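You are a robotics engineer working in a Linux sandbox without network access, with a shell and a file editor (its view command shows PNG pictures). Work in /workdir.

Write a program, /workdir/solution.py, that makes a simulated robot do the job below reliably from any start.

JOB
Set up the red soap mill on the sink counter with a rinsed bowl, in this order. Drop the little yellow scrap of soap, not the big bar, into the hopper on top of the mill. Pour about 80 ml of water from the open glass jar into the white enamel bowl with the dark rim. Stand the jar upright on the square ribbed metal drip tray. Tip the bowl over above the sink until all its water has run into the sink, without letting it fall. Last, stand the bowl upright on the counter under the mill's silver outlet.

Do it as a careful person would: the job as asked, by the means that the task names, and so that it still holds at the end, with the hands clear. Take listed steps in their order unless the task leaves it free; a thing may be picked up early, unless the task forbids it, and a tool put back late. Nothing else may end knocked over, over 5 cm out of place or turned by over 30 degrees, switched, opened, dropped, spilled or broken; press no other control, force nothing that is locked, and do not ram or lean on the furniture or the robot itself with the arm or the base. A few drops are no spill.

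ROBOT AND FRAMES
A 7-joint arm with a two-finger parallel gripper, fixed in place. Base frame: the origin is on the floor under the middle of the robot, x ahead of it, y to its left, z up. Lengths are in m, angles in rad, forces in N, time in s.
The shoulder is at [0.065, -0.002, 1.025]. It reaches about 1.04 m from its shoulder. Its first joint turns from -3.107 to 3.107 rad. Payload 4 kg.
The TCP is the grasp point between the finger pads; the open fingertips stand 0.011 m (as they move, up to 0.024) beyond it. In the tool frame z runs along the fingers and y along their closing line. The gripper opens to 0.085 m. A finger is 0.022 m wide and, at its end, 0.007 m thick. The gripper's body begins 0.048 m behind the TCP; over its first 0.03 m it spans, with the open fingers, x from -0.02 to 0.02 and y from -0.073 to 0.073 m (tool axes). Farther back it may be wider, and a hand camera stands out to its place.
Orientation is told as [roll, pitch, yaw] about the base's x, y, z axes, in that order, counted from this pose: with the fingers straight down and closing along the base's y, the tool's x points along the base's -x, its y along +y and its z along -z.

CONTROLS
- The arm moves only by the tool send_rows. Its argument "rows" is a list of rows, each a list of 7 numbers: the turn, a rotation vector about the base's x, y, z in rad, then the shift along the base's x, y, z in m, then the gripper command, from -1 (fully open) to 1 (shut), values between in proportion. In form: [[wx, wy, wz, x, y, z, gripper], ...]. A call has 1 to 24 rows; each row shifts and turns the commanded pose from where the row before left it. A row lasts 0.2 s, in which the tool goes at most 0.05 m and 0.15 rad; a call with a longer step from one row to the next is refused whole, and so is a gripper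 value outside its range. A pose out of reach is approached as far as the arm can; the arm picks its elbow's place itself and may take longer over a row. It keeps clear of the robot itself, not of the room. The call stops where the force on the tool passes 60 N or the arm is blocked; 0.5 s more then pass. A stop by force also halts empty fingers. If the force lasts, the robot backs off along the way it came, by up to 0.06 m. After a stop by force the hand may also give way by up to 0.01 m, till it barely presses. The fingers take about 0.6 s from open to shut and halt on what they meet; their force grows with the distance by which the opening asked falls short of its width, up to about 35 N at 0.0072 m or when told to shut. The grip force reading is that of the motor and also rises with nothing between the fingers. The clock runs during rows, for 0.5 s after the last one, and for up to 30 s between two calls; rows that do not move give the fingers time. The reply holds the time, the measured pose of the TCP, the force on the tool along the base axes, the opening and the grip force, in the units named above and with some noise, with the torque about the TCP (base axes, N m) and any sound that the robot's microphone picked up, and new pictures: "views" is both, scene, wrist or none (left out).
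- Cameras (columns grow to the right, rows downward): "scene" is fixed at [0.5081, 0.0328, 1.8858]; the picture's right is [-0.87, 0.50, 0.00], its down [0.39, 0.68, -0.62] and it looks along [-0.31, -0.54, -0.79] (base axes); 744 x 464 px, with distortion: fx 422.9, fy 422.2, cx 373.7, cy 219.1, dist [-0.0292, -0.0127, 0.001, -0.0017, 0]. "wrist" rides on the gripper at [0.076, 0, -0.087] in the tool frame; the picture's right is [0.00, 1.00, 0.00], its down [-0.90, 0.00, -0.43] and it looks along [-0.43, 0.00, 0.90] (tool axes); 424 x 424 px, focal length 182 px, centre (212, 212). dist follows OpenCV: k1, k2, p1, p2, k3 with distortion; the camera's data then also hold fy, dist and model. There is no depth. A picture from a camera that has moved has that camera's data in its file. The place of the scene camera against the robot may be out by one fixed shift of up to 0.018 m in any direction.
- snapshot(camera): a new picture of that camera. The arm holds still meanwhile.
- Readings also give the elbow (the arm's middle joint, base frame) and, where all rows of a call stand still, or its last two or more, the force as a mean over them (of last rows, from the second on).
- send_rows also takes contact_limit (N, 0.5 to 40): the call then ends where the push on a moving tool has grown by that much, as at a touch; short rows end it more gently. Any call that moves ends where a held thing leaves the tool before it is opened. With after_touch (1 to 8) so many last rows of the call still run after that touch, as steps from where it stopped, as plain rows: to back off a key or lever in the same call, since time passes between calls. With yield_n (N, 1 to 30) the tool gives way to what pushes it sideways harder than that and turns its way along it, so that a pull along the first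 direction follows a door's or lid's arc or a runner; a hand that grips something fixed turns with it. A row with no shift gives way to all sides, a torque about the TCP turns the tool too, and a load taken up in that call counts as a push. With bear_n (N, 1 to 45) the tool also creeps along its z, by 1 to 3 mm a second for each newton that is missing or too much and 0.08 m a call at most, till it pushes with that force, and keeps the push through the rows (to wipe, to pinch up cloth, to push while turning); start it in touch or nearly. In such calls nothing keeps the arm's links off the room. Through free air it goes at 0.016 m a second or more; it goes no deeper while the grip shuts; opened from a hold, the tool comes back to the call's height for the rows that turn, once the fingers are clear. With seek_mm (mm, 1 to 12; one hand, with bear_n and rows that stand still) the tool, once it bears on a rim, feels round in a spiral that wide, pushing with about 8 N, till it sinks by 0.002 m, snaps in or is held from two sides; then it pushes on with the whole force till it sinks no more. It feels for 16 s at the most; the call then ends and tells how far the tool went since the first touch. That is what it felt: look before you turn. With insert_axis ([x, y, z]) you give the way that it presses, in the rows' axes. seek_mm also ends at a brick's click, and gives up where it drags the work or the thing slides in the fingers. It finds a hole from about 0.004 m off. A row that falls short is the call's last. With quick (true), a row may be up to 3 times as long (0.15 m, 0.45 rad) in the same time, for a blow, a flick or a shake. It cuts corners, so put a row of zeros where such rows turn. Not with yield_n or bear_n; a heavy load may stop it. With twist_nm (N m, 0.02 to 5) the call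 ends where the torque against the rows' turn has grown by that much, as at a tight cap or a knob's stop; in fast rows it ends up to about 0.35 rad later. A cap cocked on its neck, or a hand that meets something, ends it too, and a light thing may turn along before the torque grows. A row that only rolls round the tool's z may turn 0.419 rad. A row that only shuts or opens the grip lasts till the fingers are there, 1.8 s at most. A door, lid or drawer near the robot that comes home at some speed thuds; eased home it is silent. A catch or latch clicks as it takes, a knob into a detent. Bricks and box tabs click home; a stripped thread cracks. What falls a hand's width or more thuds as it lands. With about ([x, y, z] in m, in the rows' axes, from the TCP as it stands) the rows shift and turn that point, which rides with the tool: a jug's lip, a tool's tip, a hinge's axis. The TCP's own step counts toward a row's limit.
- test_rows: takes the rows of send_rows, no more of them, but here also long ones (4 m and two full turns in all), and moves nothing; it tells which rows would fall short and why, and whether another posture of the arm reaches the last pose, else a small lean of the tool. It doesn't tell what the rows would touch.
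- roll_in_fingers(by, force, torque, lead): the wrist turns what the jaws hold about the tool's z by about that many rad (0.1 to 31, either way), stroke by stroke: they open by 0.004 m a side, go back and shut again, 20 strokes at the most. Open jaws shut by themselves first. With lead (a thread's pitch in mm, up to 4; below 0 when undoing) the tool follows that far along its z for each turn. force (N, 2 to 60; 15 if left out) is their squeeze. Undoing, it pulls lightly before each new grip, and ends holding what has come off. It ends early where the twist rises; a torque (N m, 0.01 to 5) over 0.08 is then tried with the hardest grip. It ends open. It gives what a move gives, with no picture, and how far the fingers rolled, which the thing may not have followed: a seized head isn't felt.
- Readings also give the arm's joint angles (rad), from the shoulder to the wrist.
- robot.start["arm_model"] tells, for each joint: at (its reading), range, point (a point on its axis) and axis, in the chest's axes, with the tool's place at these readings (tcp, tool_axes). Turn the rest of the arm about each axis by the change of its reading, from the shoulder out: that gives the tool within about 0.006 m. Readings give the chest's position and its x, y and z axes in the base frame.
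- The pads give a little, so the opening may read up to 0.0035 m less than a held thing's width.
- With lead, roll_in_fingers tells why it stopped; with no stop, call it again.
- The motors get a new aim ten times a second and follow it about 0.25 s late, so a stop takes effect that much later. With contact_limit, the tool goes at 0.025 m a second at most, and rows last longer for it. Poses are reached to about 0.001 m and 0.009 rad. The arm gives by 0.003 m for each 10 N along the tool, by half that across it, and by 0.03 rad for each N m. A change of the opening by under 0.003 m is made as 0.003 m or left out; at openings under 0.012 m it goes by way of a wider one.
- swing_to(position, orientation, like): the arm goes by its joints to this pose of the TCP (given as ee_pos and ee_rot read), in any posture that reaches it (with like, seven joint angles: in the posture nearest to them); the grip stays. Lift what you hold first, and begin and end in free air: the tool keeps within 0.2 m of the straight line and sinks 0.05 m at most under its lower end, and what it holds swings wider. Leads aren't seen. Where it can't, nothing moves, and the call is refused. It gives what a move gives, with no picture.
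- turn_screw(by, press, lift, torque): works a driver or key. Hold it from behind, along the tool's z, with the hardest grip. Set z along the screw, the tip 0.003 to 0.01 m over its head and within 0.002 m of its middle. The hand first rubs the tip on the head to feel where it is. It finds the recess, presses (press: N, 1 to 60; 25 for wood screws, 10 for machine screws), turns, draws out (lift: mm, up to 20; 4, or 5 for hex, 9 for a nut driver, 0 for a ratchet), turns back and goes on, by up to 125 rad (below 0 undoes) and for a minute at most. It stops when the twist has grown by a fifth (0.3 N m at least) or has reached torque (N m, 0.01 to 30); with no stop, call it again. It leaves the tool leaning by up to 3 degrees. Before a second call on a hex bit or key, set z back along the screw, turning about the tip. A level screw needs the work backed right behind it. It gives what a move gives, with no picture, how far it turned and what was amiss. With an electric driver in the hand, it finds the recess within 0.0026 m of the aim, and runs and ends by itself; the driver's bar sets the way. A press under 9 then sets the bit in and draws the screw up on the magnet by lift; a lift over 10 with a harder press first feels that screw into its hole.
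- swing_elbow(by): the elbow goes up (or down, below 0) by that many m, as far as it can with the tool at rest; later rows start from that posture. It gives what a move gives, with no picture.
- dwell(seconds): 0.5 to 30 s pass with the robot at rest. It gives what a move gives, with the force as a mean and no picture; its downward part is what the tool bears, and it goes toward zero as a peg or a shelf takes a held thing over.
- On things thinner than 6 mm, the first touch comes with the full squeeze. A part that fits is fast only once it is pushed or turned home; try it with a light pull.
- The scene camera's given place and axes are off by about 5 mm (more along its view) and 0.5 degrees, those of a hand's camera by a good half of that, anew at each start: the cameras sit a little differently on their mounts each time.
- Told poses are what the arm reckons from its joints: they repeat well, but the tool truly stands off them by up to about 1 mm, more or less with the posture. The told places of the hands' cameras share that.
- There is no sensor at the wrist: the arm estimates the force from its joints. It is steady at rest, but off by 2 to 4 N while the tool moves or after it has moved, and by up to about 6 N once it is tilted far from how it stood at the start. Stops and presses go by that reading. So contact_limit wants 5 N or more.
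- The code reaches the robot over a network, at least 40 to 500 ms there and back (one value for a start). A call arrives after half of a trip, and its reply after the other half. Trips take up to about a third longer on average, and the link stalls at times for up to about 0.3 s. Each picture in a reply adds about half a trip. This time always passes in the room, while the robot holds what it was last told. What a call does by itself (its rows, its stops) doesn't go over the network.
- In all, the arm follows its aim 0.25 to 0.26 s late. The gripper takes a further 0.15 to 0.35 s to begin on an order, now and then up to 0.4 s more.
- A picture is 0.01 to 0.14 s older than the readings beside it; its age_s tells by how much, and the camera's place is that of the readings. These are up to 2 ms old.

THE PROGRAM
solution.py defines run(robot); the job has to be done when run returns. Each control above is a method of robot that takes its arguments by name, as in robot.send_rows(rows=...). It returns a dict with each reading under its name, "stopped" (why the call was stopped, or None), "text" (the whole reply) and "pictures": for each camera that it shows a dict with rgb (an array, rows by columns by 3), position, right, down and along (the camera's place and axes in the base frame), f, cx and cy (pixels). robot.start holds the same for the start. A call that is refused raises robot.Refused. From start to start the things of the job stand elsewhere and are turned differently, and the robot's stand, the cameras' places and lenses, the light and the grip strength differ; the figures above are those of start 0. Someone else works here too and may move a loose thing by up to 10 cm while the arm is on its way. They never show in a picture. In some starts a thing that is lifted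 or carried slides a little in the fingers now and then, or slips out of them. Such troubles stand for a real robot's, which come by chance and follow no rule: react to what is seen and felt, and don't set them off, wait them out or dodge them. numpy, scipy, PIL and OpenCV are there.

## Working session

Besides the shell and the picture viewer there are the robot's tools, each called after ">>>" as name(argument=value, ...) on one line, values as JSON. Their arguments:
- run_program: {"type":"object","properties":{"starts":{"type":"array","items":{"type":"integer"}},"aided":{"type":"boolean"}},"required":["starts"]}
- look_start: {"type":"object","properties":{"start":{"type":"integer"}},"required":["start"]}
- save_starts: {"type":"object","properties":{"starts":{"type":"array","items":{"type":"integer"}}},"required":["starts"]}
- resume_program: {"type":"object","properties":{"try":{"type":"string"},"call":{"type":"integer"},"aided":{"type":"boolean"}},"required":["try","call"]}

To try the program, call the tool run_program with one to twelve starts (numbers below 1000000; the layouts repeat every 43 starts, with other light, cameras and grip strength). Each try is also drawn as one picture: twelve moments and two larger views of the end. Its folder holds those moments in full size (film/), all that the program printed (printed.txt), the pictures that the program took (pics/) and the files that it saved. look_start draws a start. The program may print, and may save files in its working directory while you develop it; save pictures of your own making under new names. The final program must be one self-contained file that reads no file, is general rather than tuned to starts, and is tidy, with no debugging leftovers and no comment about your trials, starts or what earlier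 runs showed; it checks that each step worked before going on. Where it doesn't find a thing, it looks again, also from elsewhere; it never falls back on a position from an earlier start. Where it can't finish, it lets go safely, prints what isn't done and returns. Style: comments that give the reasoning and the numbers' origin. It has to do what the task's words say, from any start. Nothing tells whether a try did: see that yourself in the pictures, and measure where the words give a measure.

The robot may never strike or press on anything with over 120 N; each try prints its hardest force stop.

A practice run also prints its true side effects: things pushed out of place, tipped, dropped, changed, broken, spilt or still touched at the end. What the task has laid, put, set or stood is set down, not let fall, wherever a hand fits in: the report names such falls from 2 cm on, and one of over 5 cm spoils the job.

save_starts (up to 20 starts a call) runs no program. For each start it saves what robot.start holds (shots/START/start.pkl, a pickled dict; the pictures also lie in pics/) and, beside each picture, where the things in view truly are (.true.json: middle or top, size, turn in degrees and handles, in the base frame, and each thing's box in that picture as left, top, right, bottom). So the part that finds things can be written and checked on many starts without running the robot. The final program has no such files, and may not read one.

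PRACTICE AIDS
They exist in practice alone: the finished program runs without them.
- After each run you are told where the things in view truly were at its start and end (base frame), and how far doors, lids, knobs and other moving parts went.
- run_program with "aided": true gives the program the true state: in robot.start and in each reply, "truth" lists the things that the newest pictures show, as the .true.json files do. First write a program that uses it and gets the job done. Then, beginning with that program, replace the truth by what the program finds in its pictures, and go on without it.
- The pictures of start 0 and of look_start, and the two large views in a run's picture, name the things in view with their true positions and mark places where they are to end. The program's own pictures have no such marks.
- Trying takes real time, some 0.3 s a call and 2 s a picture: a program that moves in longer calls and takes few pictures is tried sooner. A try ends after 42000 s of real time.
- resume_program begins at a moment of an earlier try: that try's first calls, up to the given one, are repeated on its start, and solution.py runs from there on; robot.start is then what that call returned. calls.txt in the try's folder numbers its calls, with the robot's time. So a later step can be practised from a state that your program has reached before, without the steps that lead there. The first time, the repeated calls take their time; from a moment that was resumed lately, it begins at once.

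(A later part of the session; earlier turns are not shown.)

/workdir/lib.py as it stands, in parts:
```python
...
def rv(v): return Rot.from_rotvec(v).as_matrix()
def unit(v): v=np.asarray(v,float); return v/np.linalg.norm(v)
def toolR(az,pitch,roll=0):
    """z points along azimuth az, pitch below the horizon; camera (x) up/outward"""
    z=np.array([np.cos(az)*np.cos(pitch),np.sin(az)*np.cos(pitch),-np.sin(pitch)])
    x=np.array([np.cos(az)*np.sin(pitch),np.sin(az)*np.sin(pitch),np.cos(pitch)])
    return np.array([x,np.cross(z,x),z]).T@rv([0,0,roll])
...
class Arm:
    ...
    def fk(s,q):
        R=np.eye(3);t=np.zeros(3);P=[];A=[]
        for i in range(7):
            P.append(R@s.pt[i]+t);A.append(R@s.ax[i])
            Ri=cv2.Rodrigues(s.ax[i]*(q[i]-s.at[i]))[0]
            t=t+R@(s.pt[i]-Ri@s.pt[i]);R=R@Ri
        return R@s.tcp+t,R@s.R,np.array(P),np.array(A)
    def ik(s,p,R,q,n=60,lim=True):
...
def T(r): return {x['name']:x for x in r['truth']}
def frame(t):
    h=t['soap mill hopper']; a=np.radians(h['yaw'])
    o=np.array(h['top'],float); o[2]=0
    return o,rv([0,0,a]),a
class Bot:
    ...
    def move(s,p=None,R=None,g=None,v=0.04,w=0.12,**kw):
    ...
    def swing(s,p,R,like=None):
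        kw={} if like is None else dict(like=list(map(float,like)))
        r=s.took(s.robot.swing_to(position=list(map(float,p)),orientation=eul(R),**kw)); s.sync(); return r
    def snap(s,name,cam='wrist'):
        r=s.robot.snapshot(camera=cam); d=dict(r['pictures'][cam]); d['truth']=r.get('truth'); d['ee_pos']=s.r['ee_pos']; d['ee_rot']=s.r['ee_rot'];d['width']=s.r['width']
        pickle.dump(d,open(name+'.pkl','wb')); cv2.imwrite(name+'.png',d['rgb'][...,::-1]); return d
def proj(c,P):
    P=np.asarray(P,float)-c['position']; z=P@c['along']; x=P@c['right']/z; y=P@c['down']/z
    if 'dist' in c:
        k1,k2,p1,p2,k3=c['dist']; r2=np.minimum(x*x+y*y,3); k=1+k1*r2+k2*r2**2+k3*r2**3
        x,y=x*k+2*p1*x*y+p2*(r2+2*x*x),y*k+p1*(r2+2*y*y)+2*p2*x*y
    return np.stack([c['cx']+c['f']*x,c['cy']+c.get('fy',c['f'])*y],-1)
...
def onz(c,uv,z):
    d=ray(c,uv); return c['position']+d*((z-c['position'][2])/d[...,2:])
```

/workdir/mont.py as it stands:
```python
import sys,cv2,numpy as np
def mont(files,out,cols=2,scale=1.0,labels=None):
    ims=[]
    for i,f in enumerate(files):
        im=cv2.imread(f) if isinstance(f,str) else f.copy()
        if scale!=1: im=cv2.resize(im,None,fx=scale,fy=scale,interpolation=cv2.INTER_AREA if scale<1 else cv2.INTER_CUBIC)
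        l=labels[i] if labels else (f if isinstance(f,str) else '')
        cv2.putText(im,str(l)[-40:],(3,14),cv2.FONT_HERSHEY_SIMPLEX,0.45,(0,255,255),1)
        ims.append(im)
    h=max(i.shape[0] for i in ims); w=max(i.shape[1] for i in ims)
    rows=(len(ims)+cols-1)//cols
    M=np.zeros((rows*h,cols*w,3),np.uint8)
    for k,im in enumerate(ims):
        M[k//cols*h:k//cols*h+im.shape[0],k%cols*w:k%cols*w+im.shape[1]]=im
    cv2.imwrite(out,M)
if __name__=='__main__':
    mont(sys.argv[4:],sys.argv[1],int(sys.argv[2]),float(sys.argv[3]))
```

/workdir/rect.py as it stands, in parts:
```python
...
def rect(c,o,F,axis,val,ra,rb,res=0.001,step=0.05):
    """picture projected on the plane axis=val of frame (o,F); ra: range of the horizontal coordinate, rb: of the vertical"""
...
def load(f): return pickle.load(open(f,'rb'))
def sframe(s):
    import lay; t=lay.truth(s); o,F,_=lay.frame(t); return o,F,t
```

View /workdir/v/a.png

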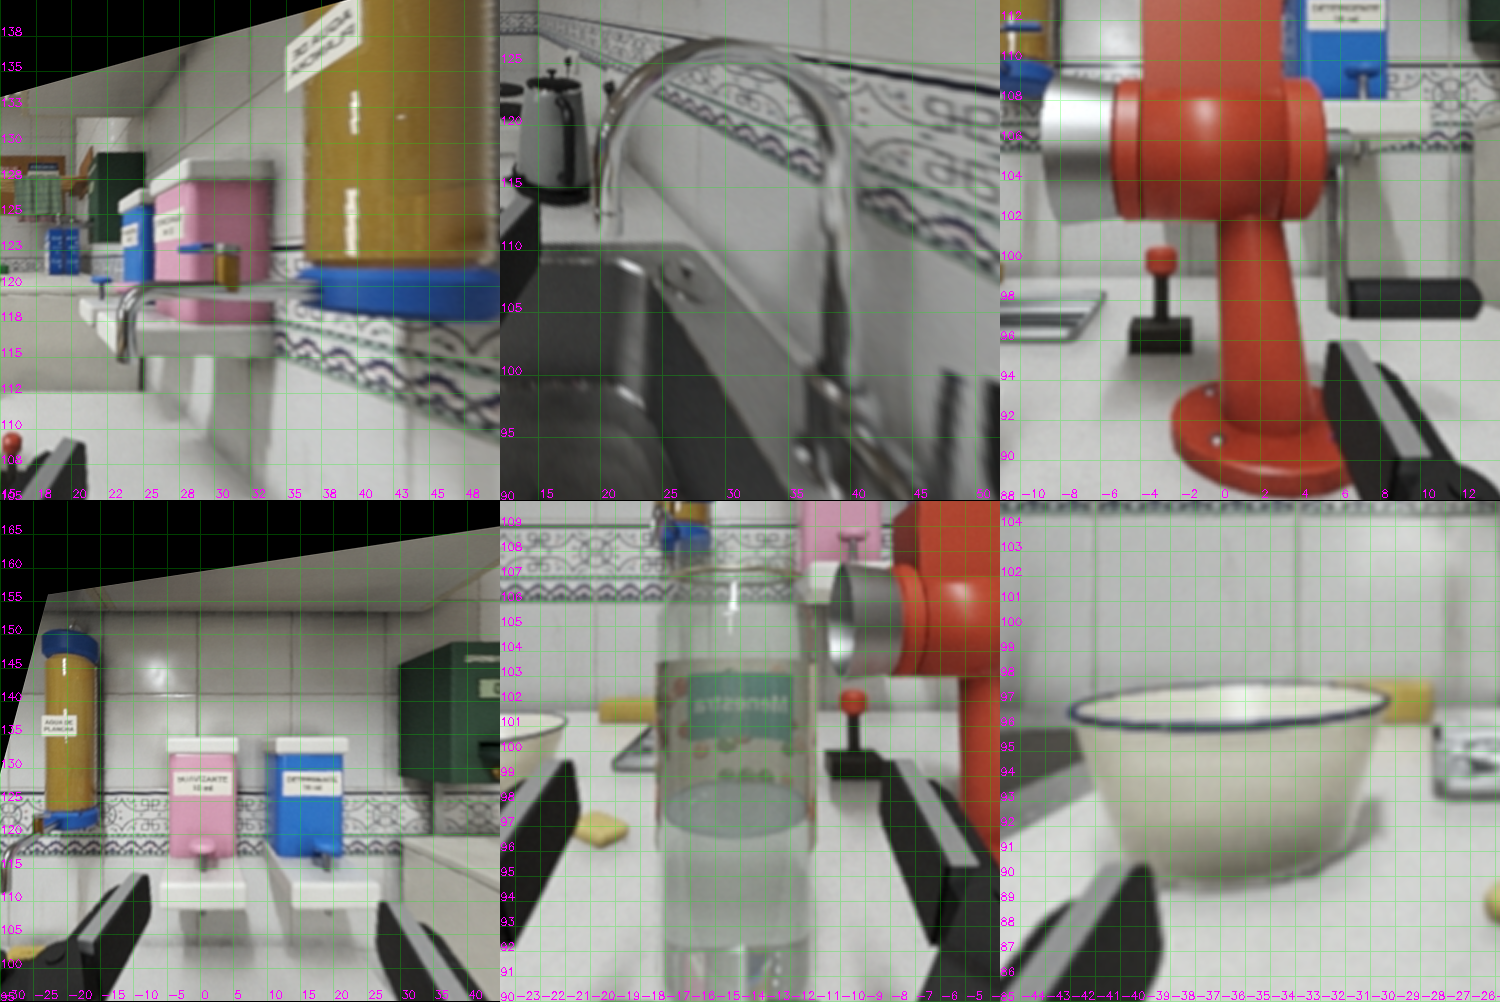

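```bash
cd /workdir; python3 - <<'E'
from rect import *
from mont import mont
ims=[]
for f in ['runs/005_start9/a9.png','runs/006_start15/a7.png']:
    im=cv2.imread(f)[220:424,0:424].astype(float); im=(255*(im/255)**0.55).astype(np.uint8)
    ims.append(cv2.resize(im,None,fx=3.5,fy=3.5,interpolation=cv2.INTER_CUBIC))
mont(ims,'v/a.png',1)
E
```

```text
(no output)
```

View /workdir/v/a.png

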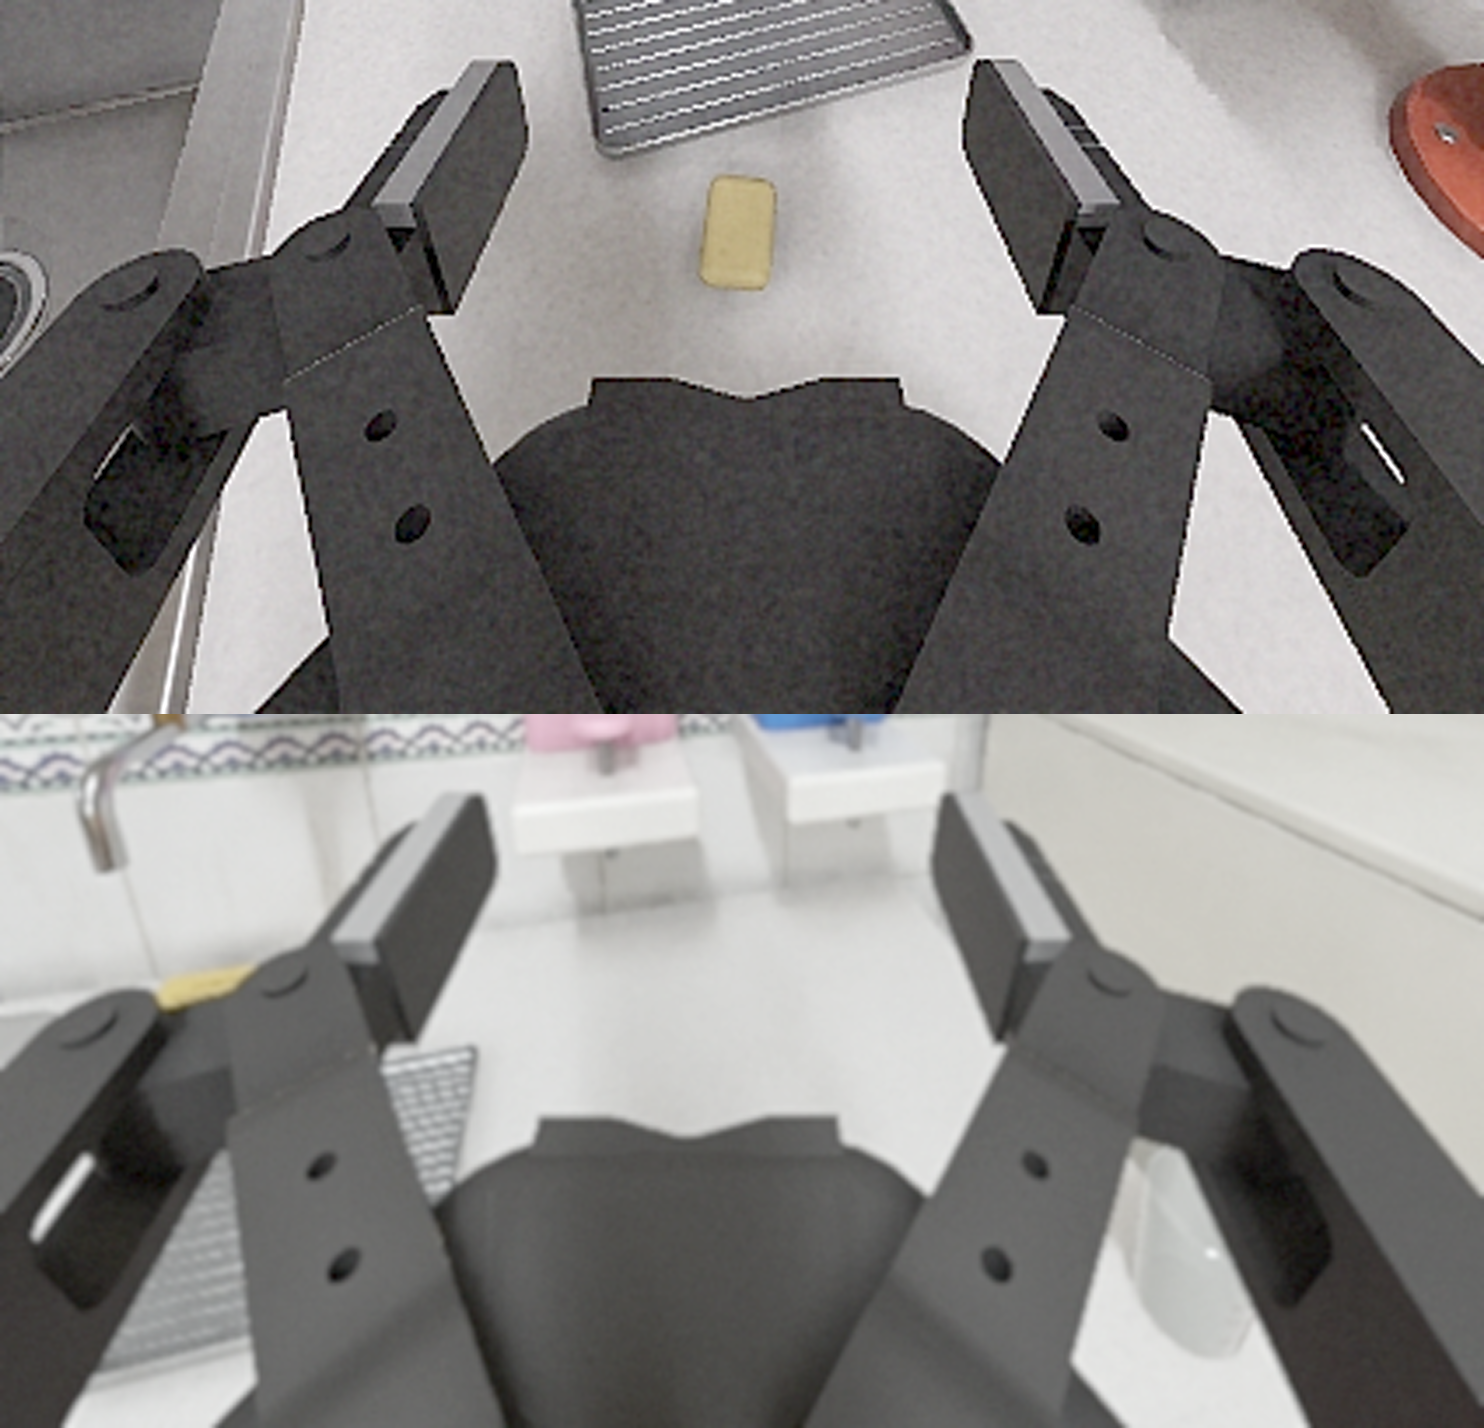

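```bash
cd /workdir; cat > solution.py <<'E'
import sys; sys.path.insert(0,'/workdir')
from lib import *
def best(b,p,R):
    out=[]
    for d1,q3 in ((0,0),(-.5,.5),(.5,-.5),(-1,1),(1,-1)):
        for q7 in (0,2,-2):
            q=b.arm.ik(p,R,[np.arctan2(p[1],p[0])+d1,0.4,q3,1.7,0,1,q7])
            if q is not None:
                el=b.arm.fk(q)[2][3]; out.append((-el[2]*3+0.1*np.abs(q-np.array(b.r['joint angles'])).sum()+(abs(q[6])>2.6)+(abs(q[4])>2.6),q))
    return min(out,key=lambda x:x[0])[1] if out else None
def run(robot):
    b=Bot(robot); t=T(robot.start); o,F,yaw=frame(t); W=lambda *p:o+F@np.array(p,float)
    b.move(b.p*[1,1,0]+[0,0,1.2])
    def L(name,p,R):
        try: b.swing(p,R,best(b,p,R))
        except Exception as e: print(name,e); return
        b.snap(name)
    c=np.array(t['enamel bowl']['centre']); a=np.arctan2(c[1],c[0])
    for i,(da,pitch,d) in enumerate([(0,1.0,0.3),(0,0.6,0.35),(1.2,1.2,0.25),(-1.2,1.2,0.25),(-2.0,1.35,0.22),(2.0,1.35,0.22),(0,1.4,0.22)]):
        R=toolR(a+da,pitch); p=c+[0,0,0.03]-d*R[:,2]-0.04*R[:,0]; p[2]=max(p[2],1.17)
        L('c%d'%i,p,R)
    j=np.array(t['glass jar']['centre']); a=np.arctan2(j[1],j[0])
    for i,(da,pitch,d) in enumerate([(0,1.1,0.03),(0.,0.8,0.06),(0.5,0.6,0.1),(-0.5,0.6,0.1)]):
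        R=toolR(a+da,pitch); p=j+[0,0,0.17]-d*R[:,2]*[1,1,0]
        L('j%d'%i,p,R)
    h=W(0,0,1.135); a=np.arctan2(h[1],h[0])
    for i,(da,pitch,d) in enumerate([(0,1.3,0.0),(0.6,0.8,0.06),(-0.6,0.8,0.06)]):
        R=toolR(a+da,pitch); p=h+[0,0,0.06]-d*R[:,2]*[1,1,0]
        L('h%d'%i,p,R)
E
```

```text
(no output)
```

>>> run_program(starts=[1,5,16,29], aided=true)

```text
start 1: the program ran to its end; ended at 73 s after 27 calls; force stops 0; side effects: none; picture: runs/007_start1/film.png
truly, at the start (base frame, m): soap end middle [0.429, -0.427, 0.916], turned 17.0 degrees; soap mill hopper top [0.53, -0.45, 1.086], turned -90.0 degrees; glass jar middle [0.546, -0.29, 0.996], turned 133.0 degrees; enamel bowl middle [0.534, -0.092, 0.94], turned 1.0 degrees; drip tray top [0.76, -0.255, 0.911], turned -180.0 degrees; sink bowl middle [0.696, 0.27, 0.752], turned -90.0 degrees; mill catch spot top [0.53, -0.362, 0.91], turned -180.0 degrees; tap spout middle [0.852, 0.27, 1.182], turned to 0.0 degrees (shut 0.0, open 60.0)
truly, at the end (base frame, m): soap end middle [0.429, -0.427, 0.916], turned 17.0 degrees; soap mill hopper top [0.53, -0.45, 1.086], turned -90.0 degrees; glass jar middle [0.546, -0.29, 0.996], turned 133.0 degrees; enamel bowl middle [0.534, -0.092, 0.94], turned 1.0 degrees; sink bowl middle [0.696, 0.27, 0.752], turned -90.0 degrees; mill catch spot top [0.53, -0.362, 0.91], turned -180.0 degrees; soap mill crank middle [0.53, -0.467, 1.045], turned to -0.0 degrees (shut 0.0, open 360.0); soap mill pusher middle [0.67, -0.42, 0.951], turned -90.0 degrees; conditioner dispenser plunger middle [0.835, -0.46, 1.178], slid to -0.0 (shut 0.0, open 0.022); iron water filter tap middle [0.83, -0.241, 1.229], turned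 to 0.0 degrees (shut 0.0, open 90.0); detergent dispenser plunger middle [0.835, -0.65, 1.178], slid to -0.0 (shut 0.0, open 0.022); ribbed drip tray middle [0.76, -0.255, 0.916], turned -180.0 degrees; dosing cup middle [0.58, -0.735, 0.948], turned -90.0 degrees; top wash counter drawer middle [0.627, -0.459, 0.787], slid to 0.0 (shut 0.0, open 0.475)
truly, parts that move: tap spout turns from 0 (shut) to 60 (open) degrees: 0 at the start, 0 to 0 on the way, 0 at the end; iron water filter tap turns from 0 (shut) to 90 (open) degrees: 0 at the start, 0 to 0 on the way, 0 at the end; soap mill crank turns from 0 (shut) to 360 (open) degrees: -0 at the start, -0 to -0 on the way, -0 at the end; conditioner dispenser plunger slides from 0 (shut) to 22 (open) mm: -0 at the start, -0 to -0 on the way, -0 at the end; top wash counter drawer slides from 0 (shut) to 475 (open) mm: 0 at the start, 0 to 0 on the way, 0 at the end; detergent dispenser plunger slides from 0 (shut) to 22 (open) mm: -0 at the start, -0 to -0 on the way, -0 at the end
c4 it found no way there; nothing moved
c5 it found no way there; nothing moved

start 5: the program ran to its end; ended at 86 s after 28 calls; force stops 0; side effects: none; picture: runs/007_start5/film.png
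truly, at the start (base frame, m): soap end middle [0.234, -0.531, 0.916], turned 159.0 degrees; soap mill hopper top [0.057, -0.693, 1.086], turned -135.0 degrees; glass jar middle [0.088, -0.581, 0.996], turned -71.0 degrees; enamel bowl middle [0.311, -0.375, 0.94], turned -43.0 degrees; drip tray top [0.349, -0.646, 0.911], turned 135.0 degrees; sink bowl middle [0.683, -0.302, 0.752], turned -135.0 degrees; mill catch spot top [0.119, -0.631, 0.91], turned 135.0 degrees; sponge middle [0.798, 0.119, 0.926]; sponge middle [0.871, 0.192, 0.926]
truly, at the end (base frame, m): soap end middle [0.234, -0.531, 0.916], turned 159.0 degrees; soap mill hopper top [0.057, -0.693, 1.086], turned -135.0 degrees; glass jar middle [0.088, -0.581, 0.996], turned -71.0 degrees; enamel bowl middle [0.311, -0.375, 0.94], turned -43.0 degrees; drip tray top [0.349, -0.646, 0.911], turned 135.0 degrees; sink bowl middle [0.683, -0.302, 0.752], turned -135.0 degrees; mill catch spot top [0.119, -0.631, 0.91], turned 135.0 degrees; soap mill crank middle [0.045, -0.705, 1.045], turned to -0.0 degrees (shut 0.0, open 360.0); soap mill pusher middle [0.177, -0.771, 0.951], turned -135.0 degrees; conditioner dispenser plunger middle [0.265, -0.916, 1.178], slid to -0.0 (shut 0.0, open 0.022); iron water filter tap middle [0.417, -0.757, 1.229], turned to 0.0 degrees (shut 0.0, open 90.0); dosing cup middle [-0.117, -0.858, 0.948], turned -135.0 degrees; ribbed drip tray middle [0.349, -0.646, 0.916], turned 135.0 degrees; detergent dispenser plunger middle [0.131, -1.05, 1.178], slid to -0.0 (shut 0.0, open 0.022); top wash counter drawer middle [0.119, -0.767, 0.787], slid to 0.0 (shut 0.0, open 0.475)
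truly, parts that move: soap mill crank turns from 0 (shut) to 360 (open) degrees: -0 at the start, -0 to -0 on the way, -0 at the end; iron water filter tap turns from 0 (shut) to 90 (open) degrees: 0 at the start, 0 to 0 on the way, 0 at the end; tap spout turns from 0 (shut) to 60 (open) degrees: 0 at the start, 0 to 0 on the way, 0 at the end; conditioner dispenser plunger slides from 0 (shut) to 22 (open) mm: -0 at the start, -0 to -0 on the way, -0 at the end; top wash counter drawer slides from 0 (shut) to 475 (open) mm: 0 at the start, 0 to 0 on the way, 0 at the end; detergent dispenser plunger slides from 0 (shut) to 22 (open) mm: -0 at the start, -0 to -0 on the way, -0 at the end
h0 it found no way there; nothing moved

start 16: the program ran to its end; ended at 82 s after 27 calls; force stops 0; side effects: none; picture: runs/007_start16/film.png
truly, at the start (base frame, m): soap end middle [0.406, -0.335, 0.916], turned 116.0 degrees; soap mill hopper top [0.48, -0.5, 1.086], turned -90.0 degrees; glass jar middle [0.38, -0.48, 0.996], turned -7.0 degrees; enamel bowl middle [0.469, -0.207, 0.94], turned -103.0 degrees; drip tray top [0.671, -0.26, 0.911], turned -180.0 degrees; sink bowl middle [0.646, 0.22, 0.752], turned -90.0 degrees; mill catch spot top [0.48, -0.412, 0.91], turned -180.0 degrees; ribbed drip tray middle [0.671, -0.26, 0.916], turned -180.0 degrees
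truly, at the end (base frame, m): soap end middle [0.406, -0.335, 0.916], turned 116.0 degrees; soap mill hopper top [0.48, -0.5, 1.086], turned -90.0 degrees; glass jar middle [0.38, -0.48, 0.996], turned -7.0 degrees; enamel bowl middle [0.469, -0.207, 0.94], turned -103.0 degrees; sink bowl middle [0.646, 0.22, 0.752], turned -90.0 degrees; soap mill crank middle [0.48, -0.517, 1.045], turned to -0.0 degrees (shut 0.0, open 360.0); soap mill pusher middle [0.62, -0.47, 0.951], turned -90.0 degrees; conditioner dispenser plunger middle [0.785, -0.51, 1.178], slid to -0.0 (shut 0.0, open 0.022); iron water filter tap middle [0.78, -0.291, 1.229], turned to 0.0 degrees (shut 0.0, open 90.0); dosing cup middle [0.491, -0.74, 0.948], turned -90.0 degrees; detergent dispenser plunger middle [0.785, -0.7, 1.178], slid to -0.0 (shut 0.0, open 0.022); ribbed drip tray middle [0.671, -0.26, 0.916], turned -180.0 degrees; top wash counter drawer middle [0.577, -0.509, 0.787], slid to 0.0 (shut 0.0, open 0.475)
truly, parts that move: soap mill crank turns from 0 (shut) to 360 (open) degrees: -0 at the start, -0 to -0 on the way, -0 at the end; iron water filter tap turns from 0 (shut) to 90 (open) degrees: 0 at the start, 0 to 0 on the way, 0 at the end; tap spout turns from 0 (shut) to 60 (open) degrees: 0 at the start, 0 to 0 on the way, 0 at the end; conditioner dispenser plunger slides from 0 (shut) to 22 (open) mm: -0 at the start, -0 to -0 on the way, -0 at the end; top wash counter drawer slides from 0 (shut) to 475 (open) mm: 0 at the start, 0 to 0 on the way, 0 at the end; detergent dispenser plunger slides from 0 (shut) to 22 (open) mm: -0 at the start, -0 to -0 on the way, -0 at the end
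c0 it found no way there; nothing moved
c1 it found no way there; nothing moved

start 29: the program ran to its end; ended at 75 s after 27 calls; force stops 0; side effects: none; picture: runs/007_start29/film.png
truly, at the start (base frame, m): soap end middle [0.43, 0.144, 0.916], turned -155.0 degrees; soap mill hopper top [0.658, 0.092, 1.086], turned -45.0 degrees; glass jar middle [0.596, -0.004, 0.996], turned 38.0 degrees; enamel bowl middle [0.495, 0.286, 0.94], turned 144.0 degrees; drip tray top [0.69, 0.385, 0.911], turned -135.0 degrees; sink bowl middle [0.266, 0.719, 0.752], turned -45.0 degrees; mill catch spot top [0.595, 0.154, 0.91], turned -135.0 degrees; soap mill crank middle [0.67, 0.08, 1.045], turned to -0.0 degrees (shut 0.0, open 360.0)
truly, at the end (base frame, m): soap end middle [0.43, 0.144, 0.916], turned -155.0 degrees; soap mill hopper top [0.658, 0.092, 1.086], turned -45.0 degrees; glass jar middle [0.596, -0.004, 0.996], turned 38.0 degrees; enamel bowl middle [0.495, 0.286, 0.94], turned 144.0 degrees; drip tray top [0.69, 0.385, 0.911], turned -135.0 degrees; sink bowl middle [0.266, 0.719, 0.752], turned -45.0 degrees; mill catch spot top [0.595, 0.154, 0.91], turned -135.0 degrees; soap mill crank middle [0.67, 0.08, 1.045], turned to -0.0 degrees (shut 0.0, open 360.0); soap mill pusher middle [0.735, 0.212, 0.951], turned -45.0 degrees; conditioner dispenser plunger middle [0.88, 0.301, 1.178], slid to -0.0 (shut 0.0, open 0.022); iron water filter tap middle [0.722, 0.452, 1.229], turned to 0.0 degrees (shut 0.0, open 90.0); detergent dispenser plunger middle [1.015, 0.166, 1.178], slid to -0.0 (shut 0.0, open 0.022); ribbed drip tray middle [0.69, 0.385, 0.916], turned -135.0 degrees; dosing cup middle [0.902, -0.082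, 0.948], turned -45.0 degrees; top wash counter drawer middle [0.732, 0.154, 0.787], slid to 0.0 (shut 0.0, open 0.475)
truly, parts that move: soap mill crank turns from 0 (shut) to 360 (open) degrees: -0 at the start, -0 to -0 on the way, -0 at the end; iron water filter tap turns from 0 (shut) to 90 (open) degrees: 0 at the start, 0 to 0 on the way, 0 at the end; conditioner dispenser plunger slides from 0 (shut) to 22 (open) mm: -0 at the start, -0 to -0 on the way, -0 at the end; top wash counter drawer slides from 0 (shut) to 475 (open) mm: 0 at the start, 0 to 0 on the way, 0 at the end; detergent dispenser plunger slides from 0 (shut) to 22 (open) mm: -0 at the start, -0 to -0 on the way, -0 at the end
c4 it found no way there; nothing moved
c5 it found no way there; nothing moved
```

```bash
cd /workdir; cat > calib.py <<'E'
from rect import *
import glob
from scipy.optimize import least_squares
from scipy.ndimage import map_coordinates as mc
np.set_printoptions(precision=4,suppress=True,linewidth=160)
def adj(c,x):
    """x: shift and rotation in camera axes"""
    A=np.array([c['right'],c['down'],c['along']]).T; B=A@rv(x[3:6]); d=dict(c)
    d['position']=c['position']+A@x[:3]; d['right'],d['down'],d['along']=B.T; return d
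def samp(im,uv): return mc(im,[uv[...,1]-0.5,uv[...,0]-0.5],order=1,mode='nearest')
def ringpts(c,cen,r):
    a=np.linspace(0,2*np.pi,120,endpoint=False); u=np.stack([np.cos(a),np.sin(a),0*a],1)
    im=c['rgb'].astype(float); bl=cv2.GaussianBlur(im[...,2]-im[...,0],(0,0),0.7); g=im.mean(2)
    t=np.linspace(-0.01,0.01,81); P=cen+u[:,None]*(r+t)[None,:,None]; uv=proj(c,P); B=samp(bl,uv); G=samp(g,uv)
    out=[]
    for i in range(120):
        k=B[i].argmax()
        if B[i,k]-np.median(B[i])<12 or k<16 or k>64 or min(G[i,k-16],G[i,k+16])<100: continue
        w=np.clip(min(G[i,k-14],G[i,k+14])*0.85-G[i,k-14:k+15],0,None)
        if w.sum()>0: out.append((w[:,None]*uv[i,k-14:k+15]).sum(0)/w.sum())
    return np.array(out).reshape(-1,2)
def ringcal(s):
    o,F,t=sframe(s); cen=np.array(t['enamel bowl']['centre'])*[1,1,0]+[0,0,0.9695]
    cs=[load(f) for f in sorted(glob.glob(f'runs/007_start{s}/[cjh]?.pkl'))]
    cs=[c for c in cs if (cen-c['position'])@c['along']>0.1]; pts=[ringpts(c,cen,0.0585) for c in cs]
    def res(x):
        return np.concatenate([(np.linalg.norm(onz(adj(c,x),p,x[8])[:,:2]-x[6:8],axis=1)-x[9])/0.0005 for c,p in zip(cs,pts) if len(p)>25]+[x[:3]/0.003,x[3:6]/0.005,(x[6:8]-cen[:2])/0.0002])
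    r=least_squares(res,np.r_[np.zeros(6),cen,0.0585],loss='soft_l1',x_scale=0.001)
    print(s,[len(p) for p in pts],r.x[:6]*1000,(r.x[6:8]-cen[:2])*1000,r.x[8:],np.std(r.fun))
    return r.x[:6]
if __name__=='__main__':
    X={s:ringcal(s) for s in (1,5,16,29)}; pickle.dump(X,open('ringcal.pkl','wb'))
    from mont import mont
    ims=[]
    for s in X:
        cs=[load(f) for f in sorted(glob.glob(f'runs/007_start{s}/[cjh]?.pkl'))]
        M=np.percentile([c['rgb'].mean(2) for c in cs],75,axis=0)
        # back-project chosen silhouette rows
        ims.append(cv2.resize(np.dstack([M]*3)[220:370,212:424].astype(np.uint8),None,fx=4,fy=4,interpolation=cv2.INTER_CUBIC))
    mont(ims,'v/a.png',2)
E
python3 calib.py
```

```text
1 [27, 15, 81, 84, 91, 11, 53, 0, 12, 31, 21, 27] [-1.1421 -1.8174 -6.0223  3.9143  3.704   1.4011] [-0.0516 -0.157 ] [0.9709 0.0598] 0.5912808367800941
5 [0, 0, 0, 8, 25, 14, 27, 25, 0, 0, 8, 35, 0] [-0.1511  4.5016 -2.9337 -0.3398  2.6919 -8.703 ] [ 0.0065 -0.0099] [0.9677 0.0605] 0.5421294345418316
16 [57, 76, 87, 25, 93, 4, 41, 0, 8, 20, 76, 11] [ 1.1314  3.4298 -0.7228  8.121  -3.3975 -0.4544] [ 0.8964 -0.5468] [0.9697 0.0601] 0.5397892004160424
29 [39, 20, 101, 113, 107, 18, 80, 0, 60, 36, 73, 3] [ 0.2617 -2.4033 -1.1087  2.1414  2.8252 -0.8131] [-0.1058  1.3693] [0.9709 0.0599] 0.5853701102754472
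```

```bash
cd /workdir; cat > fing.py <<'E'
from calib import *
AL=np.array([-0.4304,0,0.9027]); AL=unit(AL); NOM=dict(position=np.array([0.0763,0,-0.0868]),right=np.array([0,1.,0]),along=AL,down=np.cross(AL,[0,1.,0]),f=181.7,cx=212.,cy=212.)
def backx(uv,k,val,c=NOM):
    d=ray(c,np.array(uv,float)); return c['position']+d*(val-c['position'][k])/d[k]
if __name__=='__main__':
    X=pickle.load(open('ringcal.pkl','rb'))
    ims=[]
    for s in (1,16,29):
        cs=[load(f) for f in sorted(glob.glob(f'runs/007_start{s}/[cjh]?.pkl'))]
        M=np.percentile([c['rgb'] for c in cs],75,axis=0).astype(np.uint8); c=adj(NOM,X[s]); c['rgb']=M
        R=Rof(cs[0]); print(R.T@(cs[0]['position']-cs[0]['ee_pos']),R.T@cs[0]['along'],cs[0]['width'])
        ims.append(rect(c,np.zeros(3),np.eye(3),'y',0.0426,(-0.03,0.03),(-0.04,0.02),0.00012,0.005))
    from mont import mont
    mont(ims,'v/a.png',3)
    # start 9 picture corners read by eye
    c9=NOM
    for n,uv,k,v in [('tip top in',(978/3.5,220+60/3.5),1,0.0426),('tip bot in',(963/3.5,220+140/3.5),1,0.0426),('pad bot rear',(1039/3.5,220+314/3.5),1,0.0426),('knuckle a',(1064/3.5,220+318/3.5),0,0.0175),('knuckle b',(1000/3.5,220+465/3.5),0,0.0175),('palm',(899/3.5,220+379/3.5),2,-0.048),('palm2',(825/3.5,220+379/3.5),2,-0.048)]:
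        print(n,backx(uv,k,v))
E
python3 fing.py
```

```text
[ 0.0762  0.0004 -0.0871] [-0.431  -0.0002  0.9025] 0.0852
[ 0.0764 -0.0001 -0.0866] [-0.4296 -0.0005  0.903 ] 0.0853
[ 0.0761  0.0005 -0.0866] [-0.4301 -0.001   0.9028] 0.0851
tip top in [0.0126 0.0426 0.01  ]
tip bot in [-0.0057  0.0426  0.0099]
pad bot rear [-0.0072  0.0426 -0.0256]
knuckle a [ 0.0175  0.0323 -0.0441]
knuckle b [ 0.0175  0.0211 -0.0572]
palm [ 0.0139  0.0153 -0.048 ]
palm2 [ 0.0139  0.0081 -0.048 ]
```

View /workdir/v/a.png

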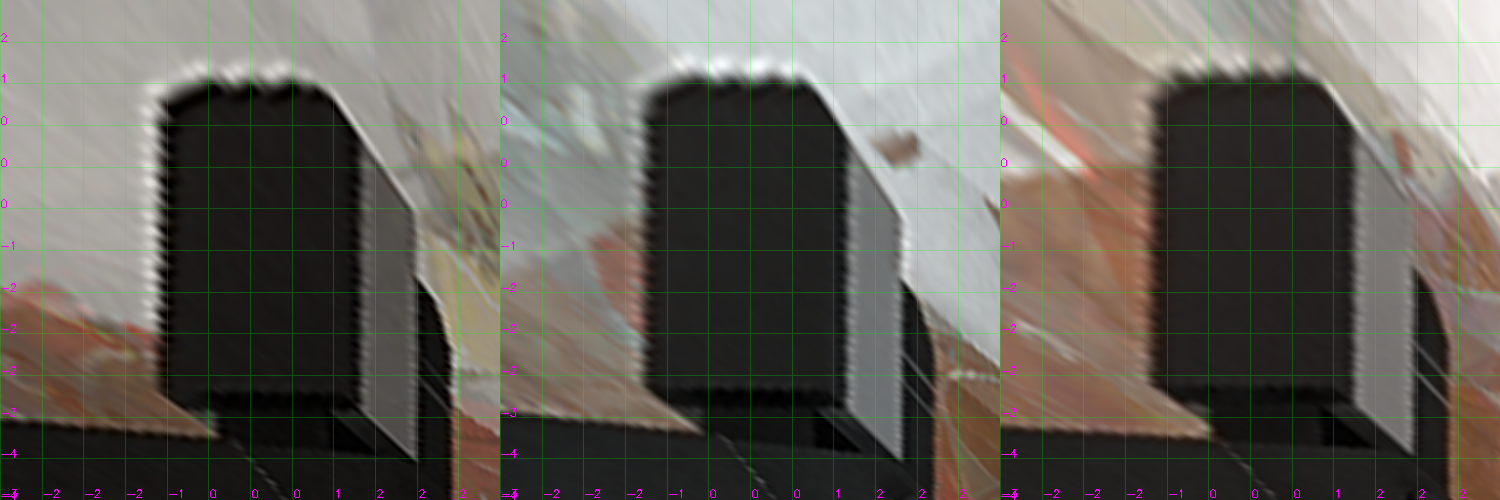

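```bash
cd /workdir; cat > fing2.py <<'E'
from fing import *
SEG=np.array([[[0.006,0.0426,0.0108],[-0.006,0.0426,0.0108]],
 [[-0.011,0.0426,0.005],[-0.011,0.0426,-0.023]],
 [[0.0175,0.0315,-0.045],[0.0175,0.022,-0.056]],
 [[0.0139,0.0143,-0.048],[0.0139,0.009,-0.048]],
 [[0.011,0.048,0.0095],[0.011,0.0445,0.0095]]])
NS=[8,12,12,8,4]
def pts(SEG):
    P=[];Dd=[];I=[]
    for k,(s,n) in enumerate(zip(SEG,NS)):
        t=np.linspace(0,1,n)[:,None]
        for m in (1,-1):
            M=np.array([1,m,1]); P.append((s[0]*(1-t)+s[1]*t)*M); Dd.append(np.tile(m*unit(s[1]-s[0])*M,(n,1))); I+= [k]*n
    return np.vstack(P),np.vstack(Dd),np.array(I)
def normals(c,P,Dd):
    uv=proj(c,P); d=proj(c,P+1e-4*Dd)-uv; d/=np.linalg.norm(d,axis=1)[:,None]
    return uv,np.stack([-d[:,1],d[:,0]],1)
def fit(g,SEG,verbose=False):
    P,Dd,I=pts(SEG); g=cv2.GaussianBlur(g.astype(np.float32),(0,0),0.8)
    best=None; G=np.arange(-0.009,0.0091,0.001)
    sh=np.stack(np.meshgrid(G,G,G),-1).reshape(-1,3); A=np.array([NOM['right'],NOM['down'],NOM['along']])
    uv0,n=normals(NOM,P,Dd); uv=proj(NOM,P[None]-(sh@A)[:,None])
    sc=np.clip(np.log(samp(g,uv+2*n)+15)-np.log(samp(g,uv-2*n)+15),-0.3,0.7).mean(1)
    x=np.r_[sh[sc.argmax()],0,0,0]
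    for w in (4,2.5,2):
        uv,n=normals(adj(NOM,x),P,Dd); t=np.arange(-w,w+.01,0.25)
        v=samp(g,uv[:,None]+n[:,None]*(t+0.5)[None,:,None])-samp(g,uv[:,None]+n[:,None]*(t-0.5)[None,:,None])
        ok=v.max(1)>6; wt=np.clip(v-0.6*v.max(1)[:,None],0,None)+1e-9; e=uv+n*((wt*t).sum(1)/wt.sum(1))[:,None]
        r=least_squares(lambda x:np.r_[((proj(adj(NOM,x),P)-e)*n).sum(1)[ok]/0.7,x[:3]/0.003,x[3:]/0.004],x,loss='soft_l1',x_scale=0.001); x=r.x
    return x,e,n,ok,sc.max()
if __name__=='__main__':
    gs=[pickle.load(open(f'shots/{s}/start.pkl','rb'))['pictures']['wrist']['rgb'].mean(2) for s in range(60)]
    X=pickle.load(open('ringcal.pkl','rb'))
    Ms={s:np.percentile([load(f)['rgb'].mean(2) for f in sorted(glob.glob(f'runs/007_start{s}/[cjh]?.pkl'))],75,axis=0) for s in X}
    for it in range(5):
        R=[fit(g,SEG) for g in gs]; xs=np.array([r[0] for r in R]); print(it,'mean',xs.mean(0)*1000,'sd',xs.std(0)*1000,np.min([r[4] for r in R]))
        P,Dd,I=pts(SEG)
        rs=np.array([((proj(adj(NOM,r[0]),P)-r[1])*r[2]).sum(1) for r in R]); ok=np.array([r[3] for r in R])
        print('  res',[(round(np.median(rs[:,I==k][ok[:,I==k]]),2),round(1.48*np.median(np.abs(rs[:,I==k][ok[:,I==k]])),2)) for k in range(5)])
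        xm=xs.mean(0)*[0,0,0,1,1,1]
        for k in (2,3,4):
            def f(v):
                S=SEG.copy(); S[k]=S[k]+v.reshape(2,3)*1e-3; P,_,_=pts(S); m=I==k
                return np.concatenate([((proj(adj(NOM,r[0]-xm),P[m])-r[1][m])*r[2][m]).sum(1)[r[3][m]] for r in R]+[v/(1 if k<4 else 0.3)])
            v=least_squares(f,np.zeros(6),loss='soft_l1',f_scale=0.3).x; SEG[k]+=v.reshape(2,3)*1e-3
    print(SEG.round(4).tolist())
    for s in X:
        x=fit(Ms[s],SEG)[0]; x1=fit(gs[s],SEG)[0]
        Q=np.array([[0,0,0.],[0,0,0.1],[0.05,0,0.3]])
        def err(x):
            c=adj(NOM,X[s]); uv=proj(c,Q); d=(Q-c['position'])@c['along']; c2=adj(NOM,x); return ((c2['position']+ray(c2,uv)*d[:,None]-Q)*1000).round(1).tolist()
        print(s,X[s]*1000,'\n ',x*1000,'\n ',x1*1000,'\n  ',err(x),err(np.zeros(6)))
E
python3 fing2.py
```

```text
0 mean [  0.3971  -4.5923   2.3465 -34.5325  -0.164   -0.1271] sd [ 1.7275  1.882   3.3723 10.3362  3.7627  3.503 ] 0.46780542
  res [(np.float64(-0.63), np.float64(0.93)), (np.float64(0.62), np.float64(0.93)), (np.float64(-0.09), np.float64(0.2)), (np.float64(0.18), np.float64(0.28)), (np.float64(0.59), np.float64(0.95))]
1 mean [  0.3728  -9.5857   5.5655 -81.5212  -0.0502  -0.4475] sd [ 1.7691  2.5645  3.4278 30.5614  4.9766  5.128 ] 0.355001
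  res [(np.float64(-1.31), np.float64(1.93)), (np.float64(0.34), np.float64(0.85)), (np.float64(0.04), np.float64(0.17)), (np.float64(0.12), np.float64(0.2)), (np.float64(1.28), np.float64(1.92))]
2 mean [ 0.1749 -0.0112  0.748  -0.4751  1.0379 -1.2973] sd [ 1.5992  2.7475  3.9612 17.2231  3.0309  3.9865] 0.28098547
  res [(np.float64(0.01), np.float64(0.45)), (np.float64(0.01), np.float64(0.17)), (np.float64(-0.11), np.float64(2.06)), (np.float64(-0.08), np.float64(0.92)), (np.float64(0.61), np.float64(1.84))]
3 mean [ 0.2417  0.0681  0.8132  0.8822  0.5829 -1.1533] sd [ 1.7484  2.3787  3.8597 14.1157  2.4944  3.9452] 0.27476284
  res [(np.float64(-0.03), np.float64(0.36)), (np.float64(0.0), np.float64(0.16)), (np.float64(-0.3), np.float64(2.3)), (np.float64(-0.07), np.float64(0.9)), (np.float64(0.9), np.float64(1.82))]
4 mean [ 0.2408 -0.2639  1.2008 -1.4503  0.9201 -0.518 ] sd [ 1.673   2.7164  3.7201 16.8515  2.9757  5.607 ] 0.26531938
  res [(np.float64(-0.32), np.float64(0.55)), (np.float64(-0.01), np.float64(0.16)), (np.float64(-0.91), np.float64(2.28)), (np.float64(-0.01), np.float64(0.73)), (np.float64(1.05), np.float64(2.04))]
[[[0.006, 0.0426, 0.0108], [-0.006, 0.0426, 0.0108]], [[-0.011, 0.0426, 0.005], [-0.011, 0.0426, -0.023]], [[0.0117, 0.0451, -0.0217], [0.0231, 0.0364, -0.0289]], [[0.0218, 0.0143, -0.0431], [0.0219, 0.0091, -0.0431]], [[0.0232, 0.048, 0.0114], [0.0234, 0.0445, 0.0098]]]
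1 [-1.1421 -1.8174 -6.0223  3.9143  3.704   1.4011] 
  [-0.8682 -3.6744 -5.0003 -1.7639  0.6517 -0.5672] 
  [-0.862  -3.5453 -5.1922 -1.7753  1.4045  0.1913] 
   [[0.7, -0.0, 1.3], [0.2, -0.4, 1.3], [-1.0, -1.1, 1.5]] [[-4.6, 0.8, 4.3], [-5.0, 0.4, 4.3], [-5.8, -0.4, 4.5]]
5 [-0.1511  4.5016 -2.9337 -0.3398  2.6919 -8.703 ] 
  [  0.0034  -2.3496  -0.2343 -44.1772  -2.1189  -3.7696] 
  [  0.0614  -3.8841   0.4776 -61.3044  -2.4364  -1.6709] 
   [[1.1, -0.5, 2.1], [-3.3, -0.7, 2.0], [-12.1, -0.8, 4.0]] [[2.8, -0.4, 4.6], [2.9, -0.3, 4.6], [2.9, 0.5, 4.6]]
16 [ 1.1314  3.4298 -0.7228  8.121  -3.3975 -0.4544] 
  [ 0.7861 -0.0371 -0.5958 -4.3859  0.4476 -2.5386] 
  [ 0.8462 -0.217  -0.8609 -5.5009  2.773   1.7732] 
   [[2.0, 0.1, 0.7], [0.7, 0.4, 0.7], [-1.8, 0.8, 1.3]] [[2.1, -0.8, 1.5], [1.3, -0.4, 1.5], [-0.4, 0.2, 1.9]]
29 [ 0.2617 -2.4033 -1.1087  2.1414  2.8252 -0.8131] 
  [  0.2148  -4.8526   0.8559  -4.3563   2.5133 -10.7475] 
  [ 0.7735 -4.3951  0.0334 -8.1133  1.7723 -1.0811] 
   [[0.8, 0.3, 2.3], [0.1, -0.2, 2.3], [-1.2, -1.5, 2.6]] [[-2.8, -0.6, -0.2], [-3.0, -0.8, -0.2], [-3.5, -1.2, -0.1]]
```

```bash
cd /workdir; cat > fing3.py <<'E'
import fing2
from fing2 import *
gs=[pickle.load(open(f'shots/{s}/start.pkl','rb'))['pictures']['wrist']['rgb'].mean(2) for s in range(60)]
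X=pickle.load(open('ringcal.pkl','rb'))
Ms={s:np.percentile([load(f)['rgb'].mean(2) for f in sorted(glob.glob(f'runs/007_start{s}/[cjh]?.pkl'))],75,axis=0) for s in X}
S=SEG[[0,1]].copy(); fing2.NS=[8,12]
R=[fit(g,S) for g in gs]; xs=np.array([r[0] for r in R]); print(xs.mean(0)*1000,xs.std(0)*1000)
# mean picture on candidate planes: sharpest plane is the edge's true one
ims=[]
for xv in (0.012,0.0155,0.0195,0.0235):
    acc=[]
    for g,x in zip(gs,xs):
        c=adj(NOM,x); c['rgb']=np.dstack([np.clip(np.log(g+15)-np.log(np.median(g[380:410,190:230])+15),0,0.6)*400]*3).astype(np.uint8)
        acc.append(rect(c,np.zeros(3),np.eye(3),'x',xv,(0,0.07),(-0.075,-0.005),0.00016,0))
    c=dict(c); m=np.mean(acc,0).astype(np.uint8); 
    for k in range(8): cv2.line(m,(int(k*62.5),0),(int(k*62.5),440),(0,120,0)); cv2.line(m,(0,int(31+k*62.5)),(440,int(31+k*62.5)),(0,120,0))
    ims.append(m)
from mont import mont
mont(ims,'v/a.png',4)
for s in X:
    x=fit(Ms[s],S)[0]; x1=fit(gs[s],S)[0]
    Q=np.array([[0,0,0.],[0,0,0.1],[0.05,0,0.3]])
    def err(x):
        c=adj(NOM,X[s]); uv=proj(c,Q); d=(Q-c['position'])@c['along']; c2=adj(NOM,x); return ((c2['position']+ray(c2,uv)*d[:,None]-Q)*1000).round(1).tolist()
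    print(s,X[s]*1000,'\n ',x*1000,'\n ',x1*1000,'\n  ',err(x),err(np.zeros(6)))
E
python3 fing3.py
```

```text
[ 0.3438  0.0995  0.5337 -0.168   0.2093 -0.1489] [1.8427 1.5907 3.424  0.3645 1.0536 2.0279]
1 [-1.1421 -1.8174 -6.0223  3.9143  3.704   1.4011] 
  [-0.7693 -2.4403 -5.3368 -0.0152  0.6387  1.5972] 
  [-0.7235 -2.3859 -5.4926  0.2377  0.8984  1.6316] 
   [[-0.1, 0.0, 0.6], [-0.5, -0.3, 0.6], [-1.3, -0.7, 0.8]] [[-4.6, 0.8, 4.3], [-5.0, 0.4, 4.3], [-5.8, -0.4, 4.5]]
5 [-0.1511  4.5016 -2.9337 -0.3398  2.6919 -8.703 ] 
  [-0.0403  3.4164 -1.6848 -0.6209 -1.9428 -5.0145] 
  [-0.1153  3.4651 -1.8634 -0.7603 -1.3219 -2.4546] 
   [[0.4, -0.5, 1.6], [0.4, -0.8, 1.6], [0.3, -1.0, 1.6]] [[2.8, -0.4, 4.6], [2.9, -0.3, 4.6], [2.9, 0.5, 4.6]]
16 [ 1.1314  3.4298 -0.7228  8.121  -3.3975 -0.4544] 
  [ 0.9833  1.3767 -0.355  -0.2193 -0.9642 -3.1695] 
  [ 1.0589  1.6079 -1.0441 -0.662   1.0131  0.5443] 
   [[1.0, 0.2, 0.6], [0.1, 0.3, 0.6], [-1.5, 0.3, 1.0]] [[2.1, -0.8, 1.5], [1.3, -0.4, 1.5], [-0.4, 0.2, 1.9]]
29 [ 0.2617 -2.4033 -1.1087  2.1414  2.8252 -0.8131] 
  [ 1.1375 -2.6762 -0.3352  0.2644 -0.0836 -0.7426] 
  [ 1.0609 -2.5091 -0.3238  0.1673 -0.2345 -1.3713] 
   [[-0.2, 0.5, 0.7], [-0.4, 0.3, 0.7], [-0.8, -0.2, 0.8]] [[-2.8, -0.6, -0.2], [-3.0, -0.8, -0.2], [-3.5, -1.2, -0.1]]
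```

View /workdir/v/a.png

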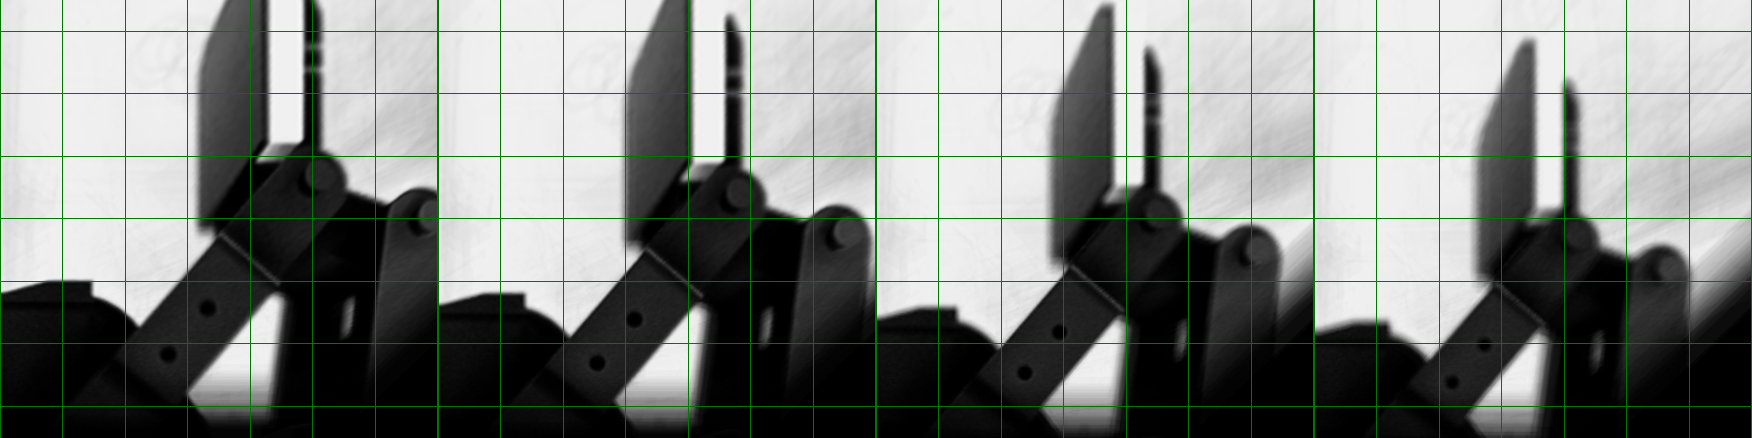

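```bash
cd /workdir; cat > cal.py <<'E'
import fing2
from fing2 import *
fing2.NS=[8,12]
def camcal(s):
    g=pickle.load(open(f'shots/{s}/start.pkl','rb'))['pictures']['wrist']['rgb'].mean(2)
    return fit(g,SEG[[0,1]])[0]
E
python3 - <<'E'
from cal import *
from mont import mont
X=pickle.load(open('ringcal.pkl','rb'))
ims=[]
o,F,t=sframe(15); x=camcal(15); print(x)
j=np.array(t['glass jar']['centre'])*[1,1,0]+[0,0,0.91]
c=adj(load('runs/006_start15/a11.pkl'),x); ims.append(rect(c,j,F,'y',0,(-0.05,0.05),(-0.01,0.19),0.00025,0.01))
for s,n in ((1,'j3'),(16,'j2'),(29,'j3')):
    o,F,t=sframe(s); j=np.array(t['glass jar']['centre'])*[1,1,0]+[0,0,0.91]
    c=adj(load(f'runs/007_start{s}/{n}.pkl'),X[s]); d=j-c['position']; a=np.arctan2(d[1],d[0]); print(d)
    ims.append(rect(c,j,rv([0,0,a-np.pi/2]),'y',0,(-0.05,0.05),(0.0,0.2),0.00025,0.01))
mont(ims,'v/a.png',4)
ims=[]
for z in (1.13,1.14):
  for s,n in ((1,'h0'),(1,'h1'),(1,'h2'),(29,'h1')):
    o,F,t=sframe(s); c=adj(load(f'runs/007_start{s}/{n}.pkl'),X[s])
    ims.append(rect(c,o,F,'z',z,(-0.05,0.05),(-0.04,0.04),0.00025,0.01))
mont(ims,'v/b.png',4)
E
```

```text
[ 0.0055 -0.0006 -0.0014  0.      0.0007 -0.0003]
[ 0.0609 -0.0941 -0.3736]
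[ 0.106  -0.0427 -0.3668]
[ 0.0952 -0.0525 -0.3701]
```

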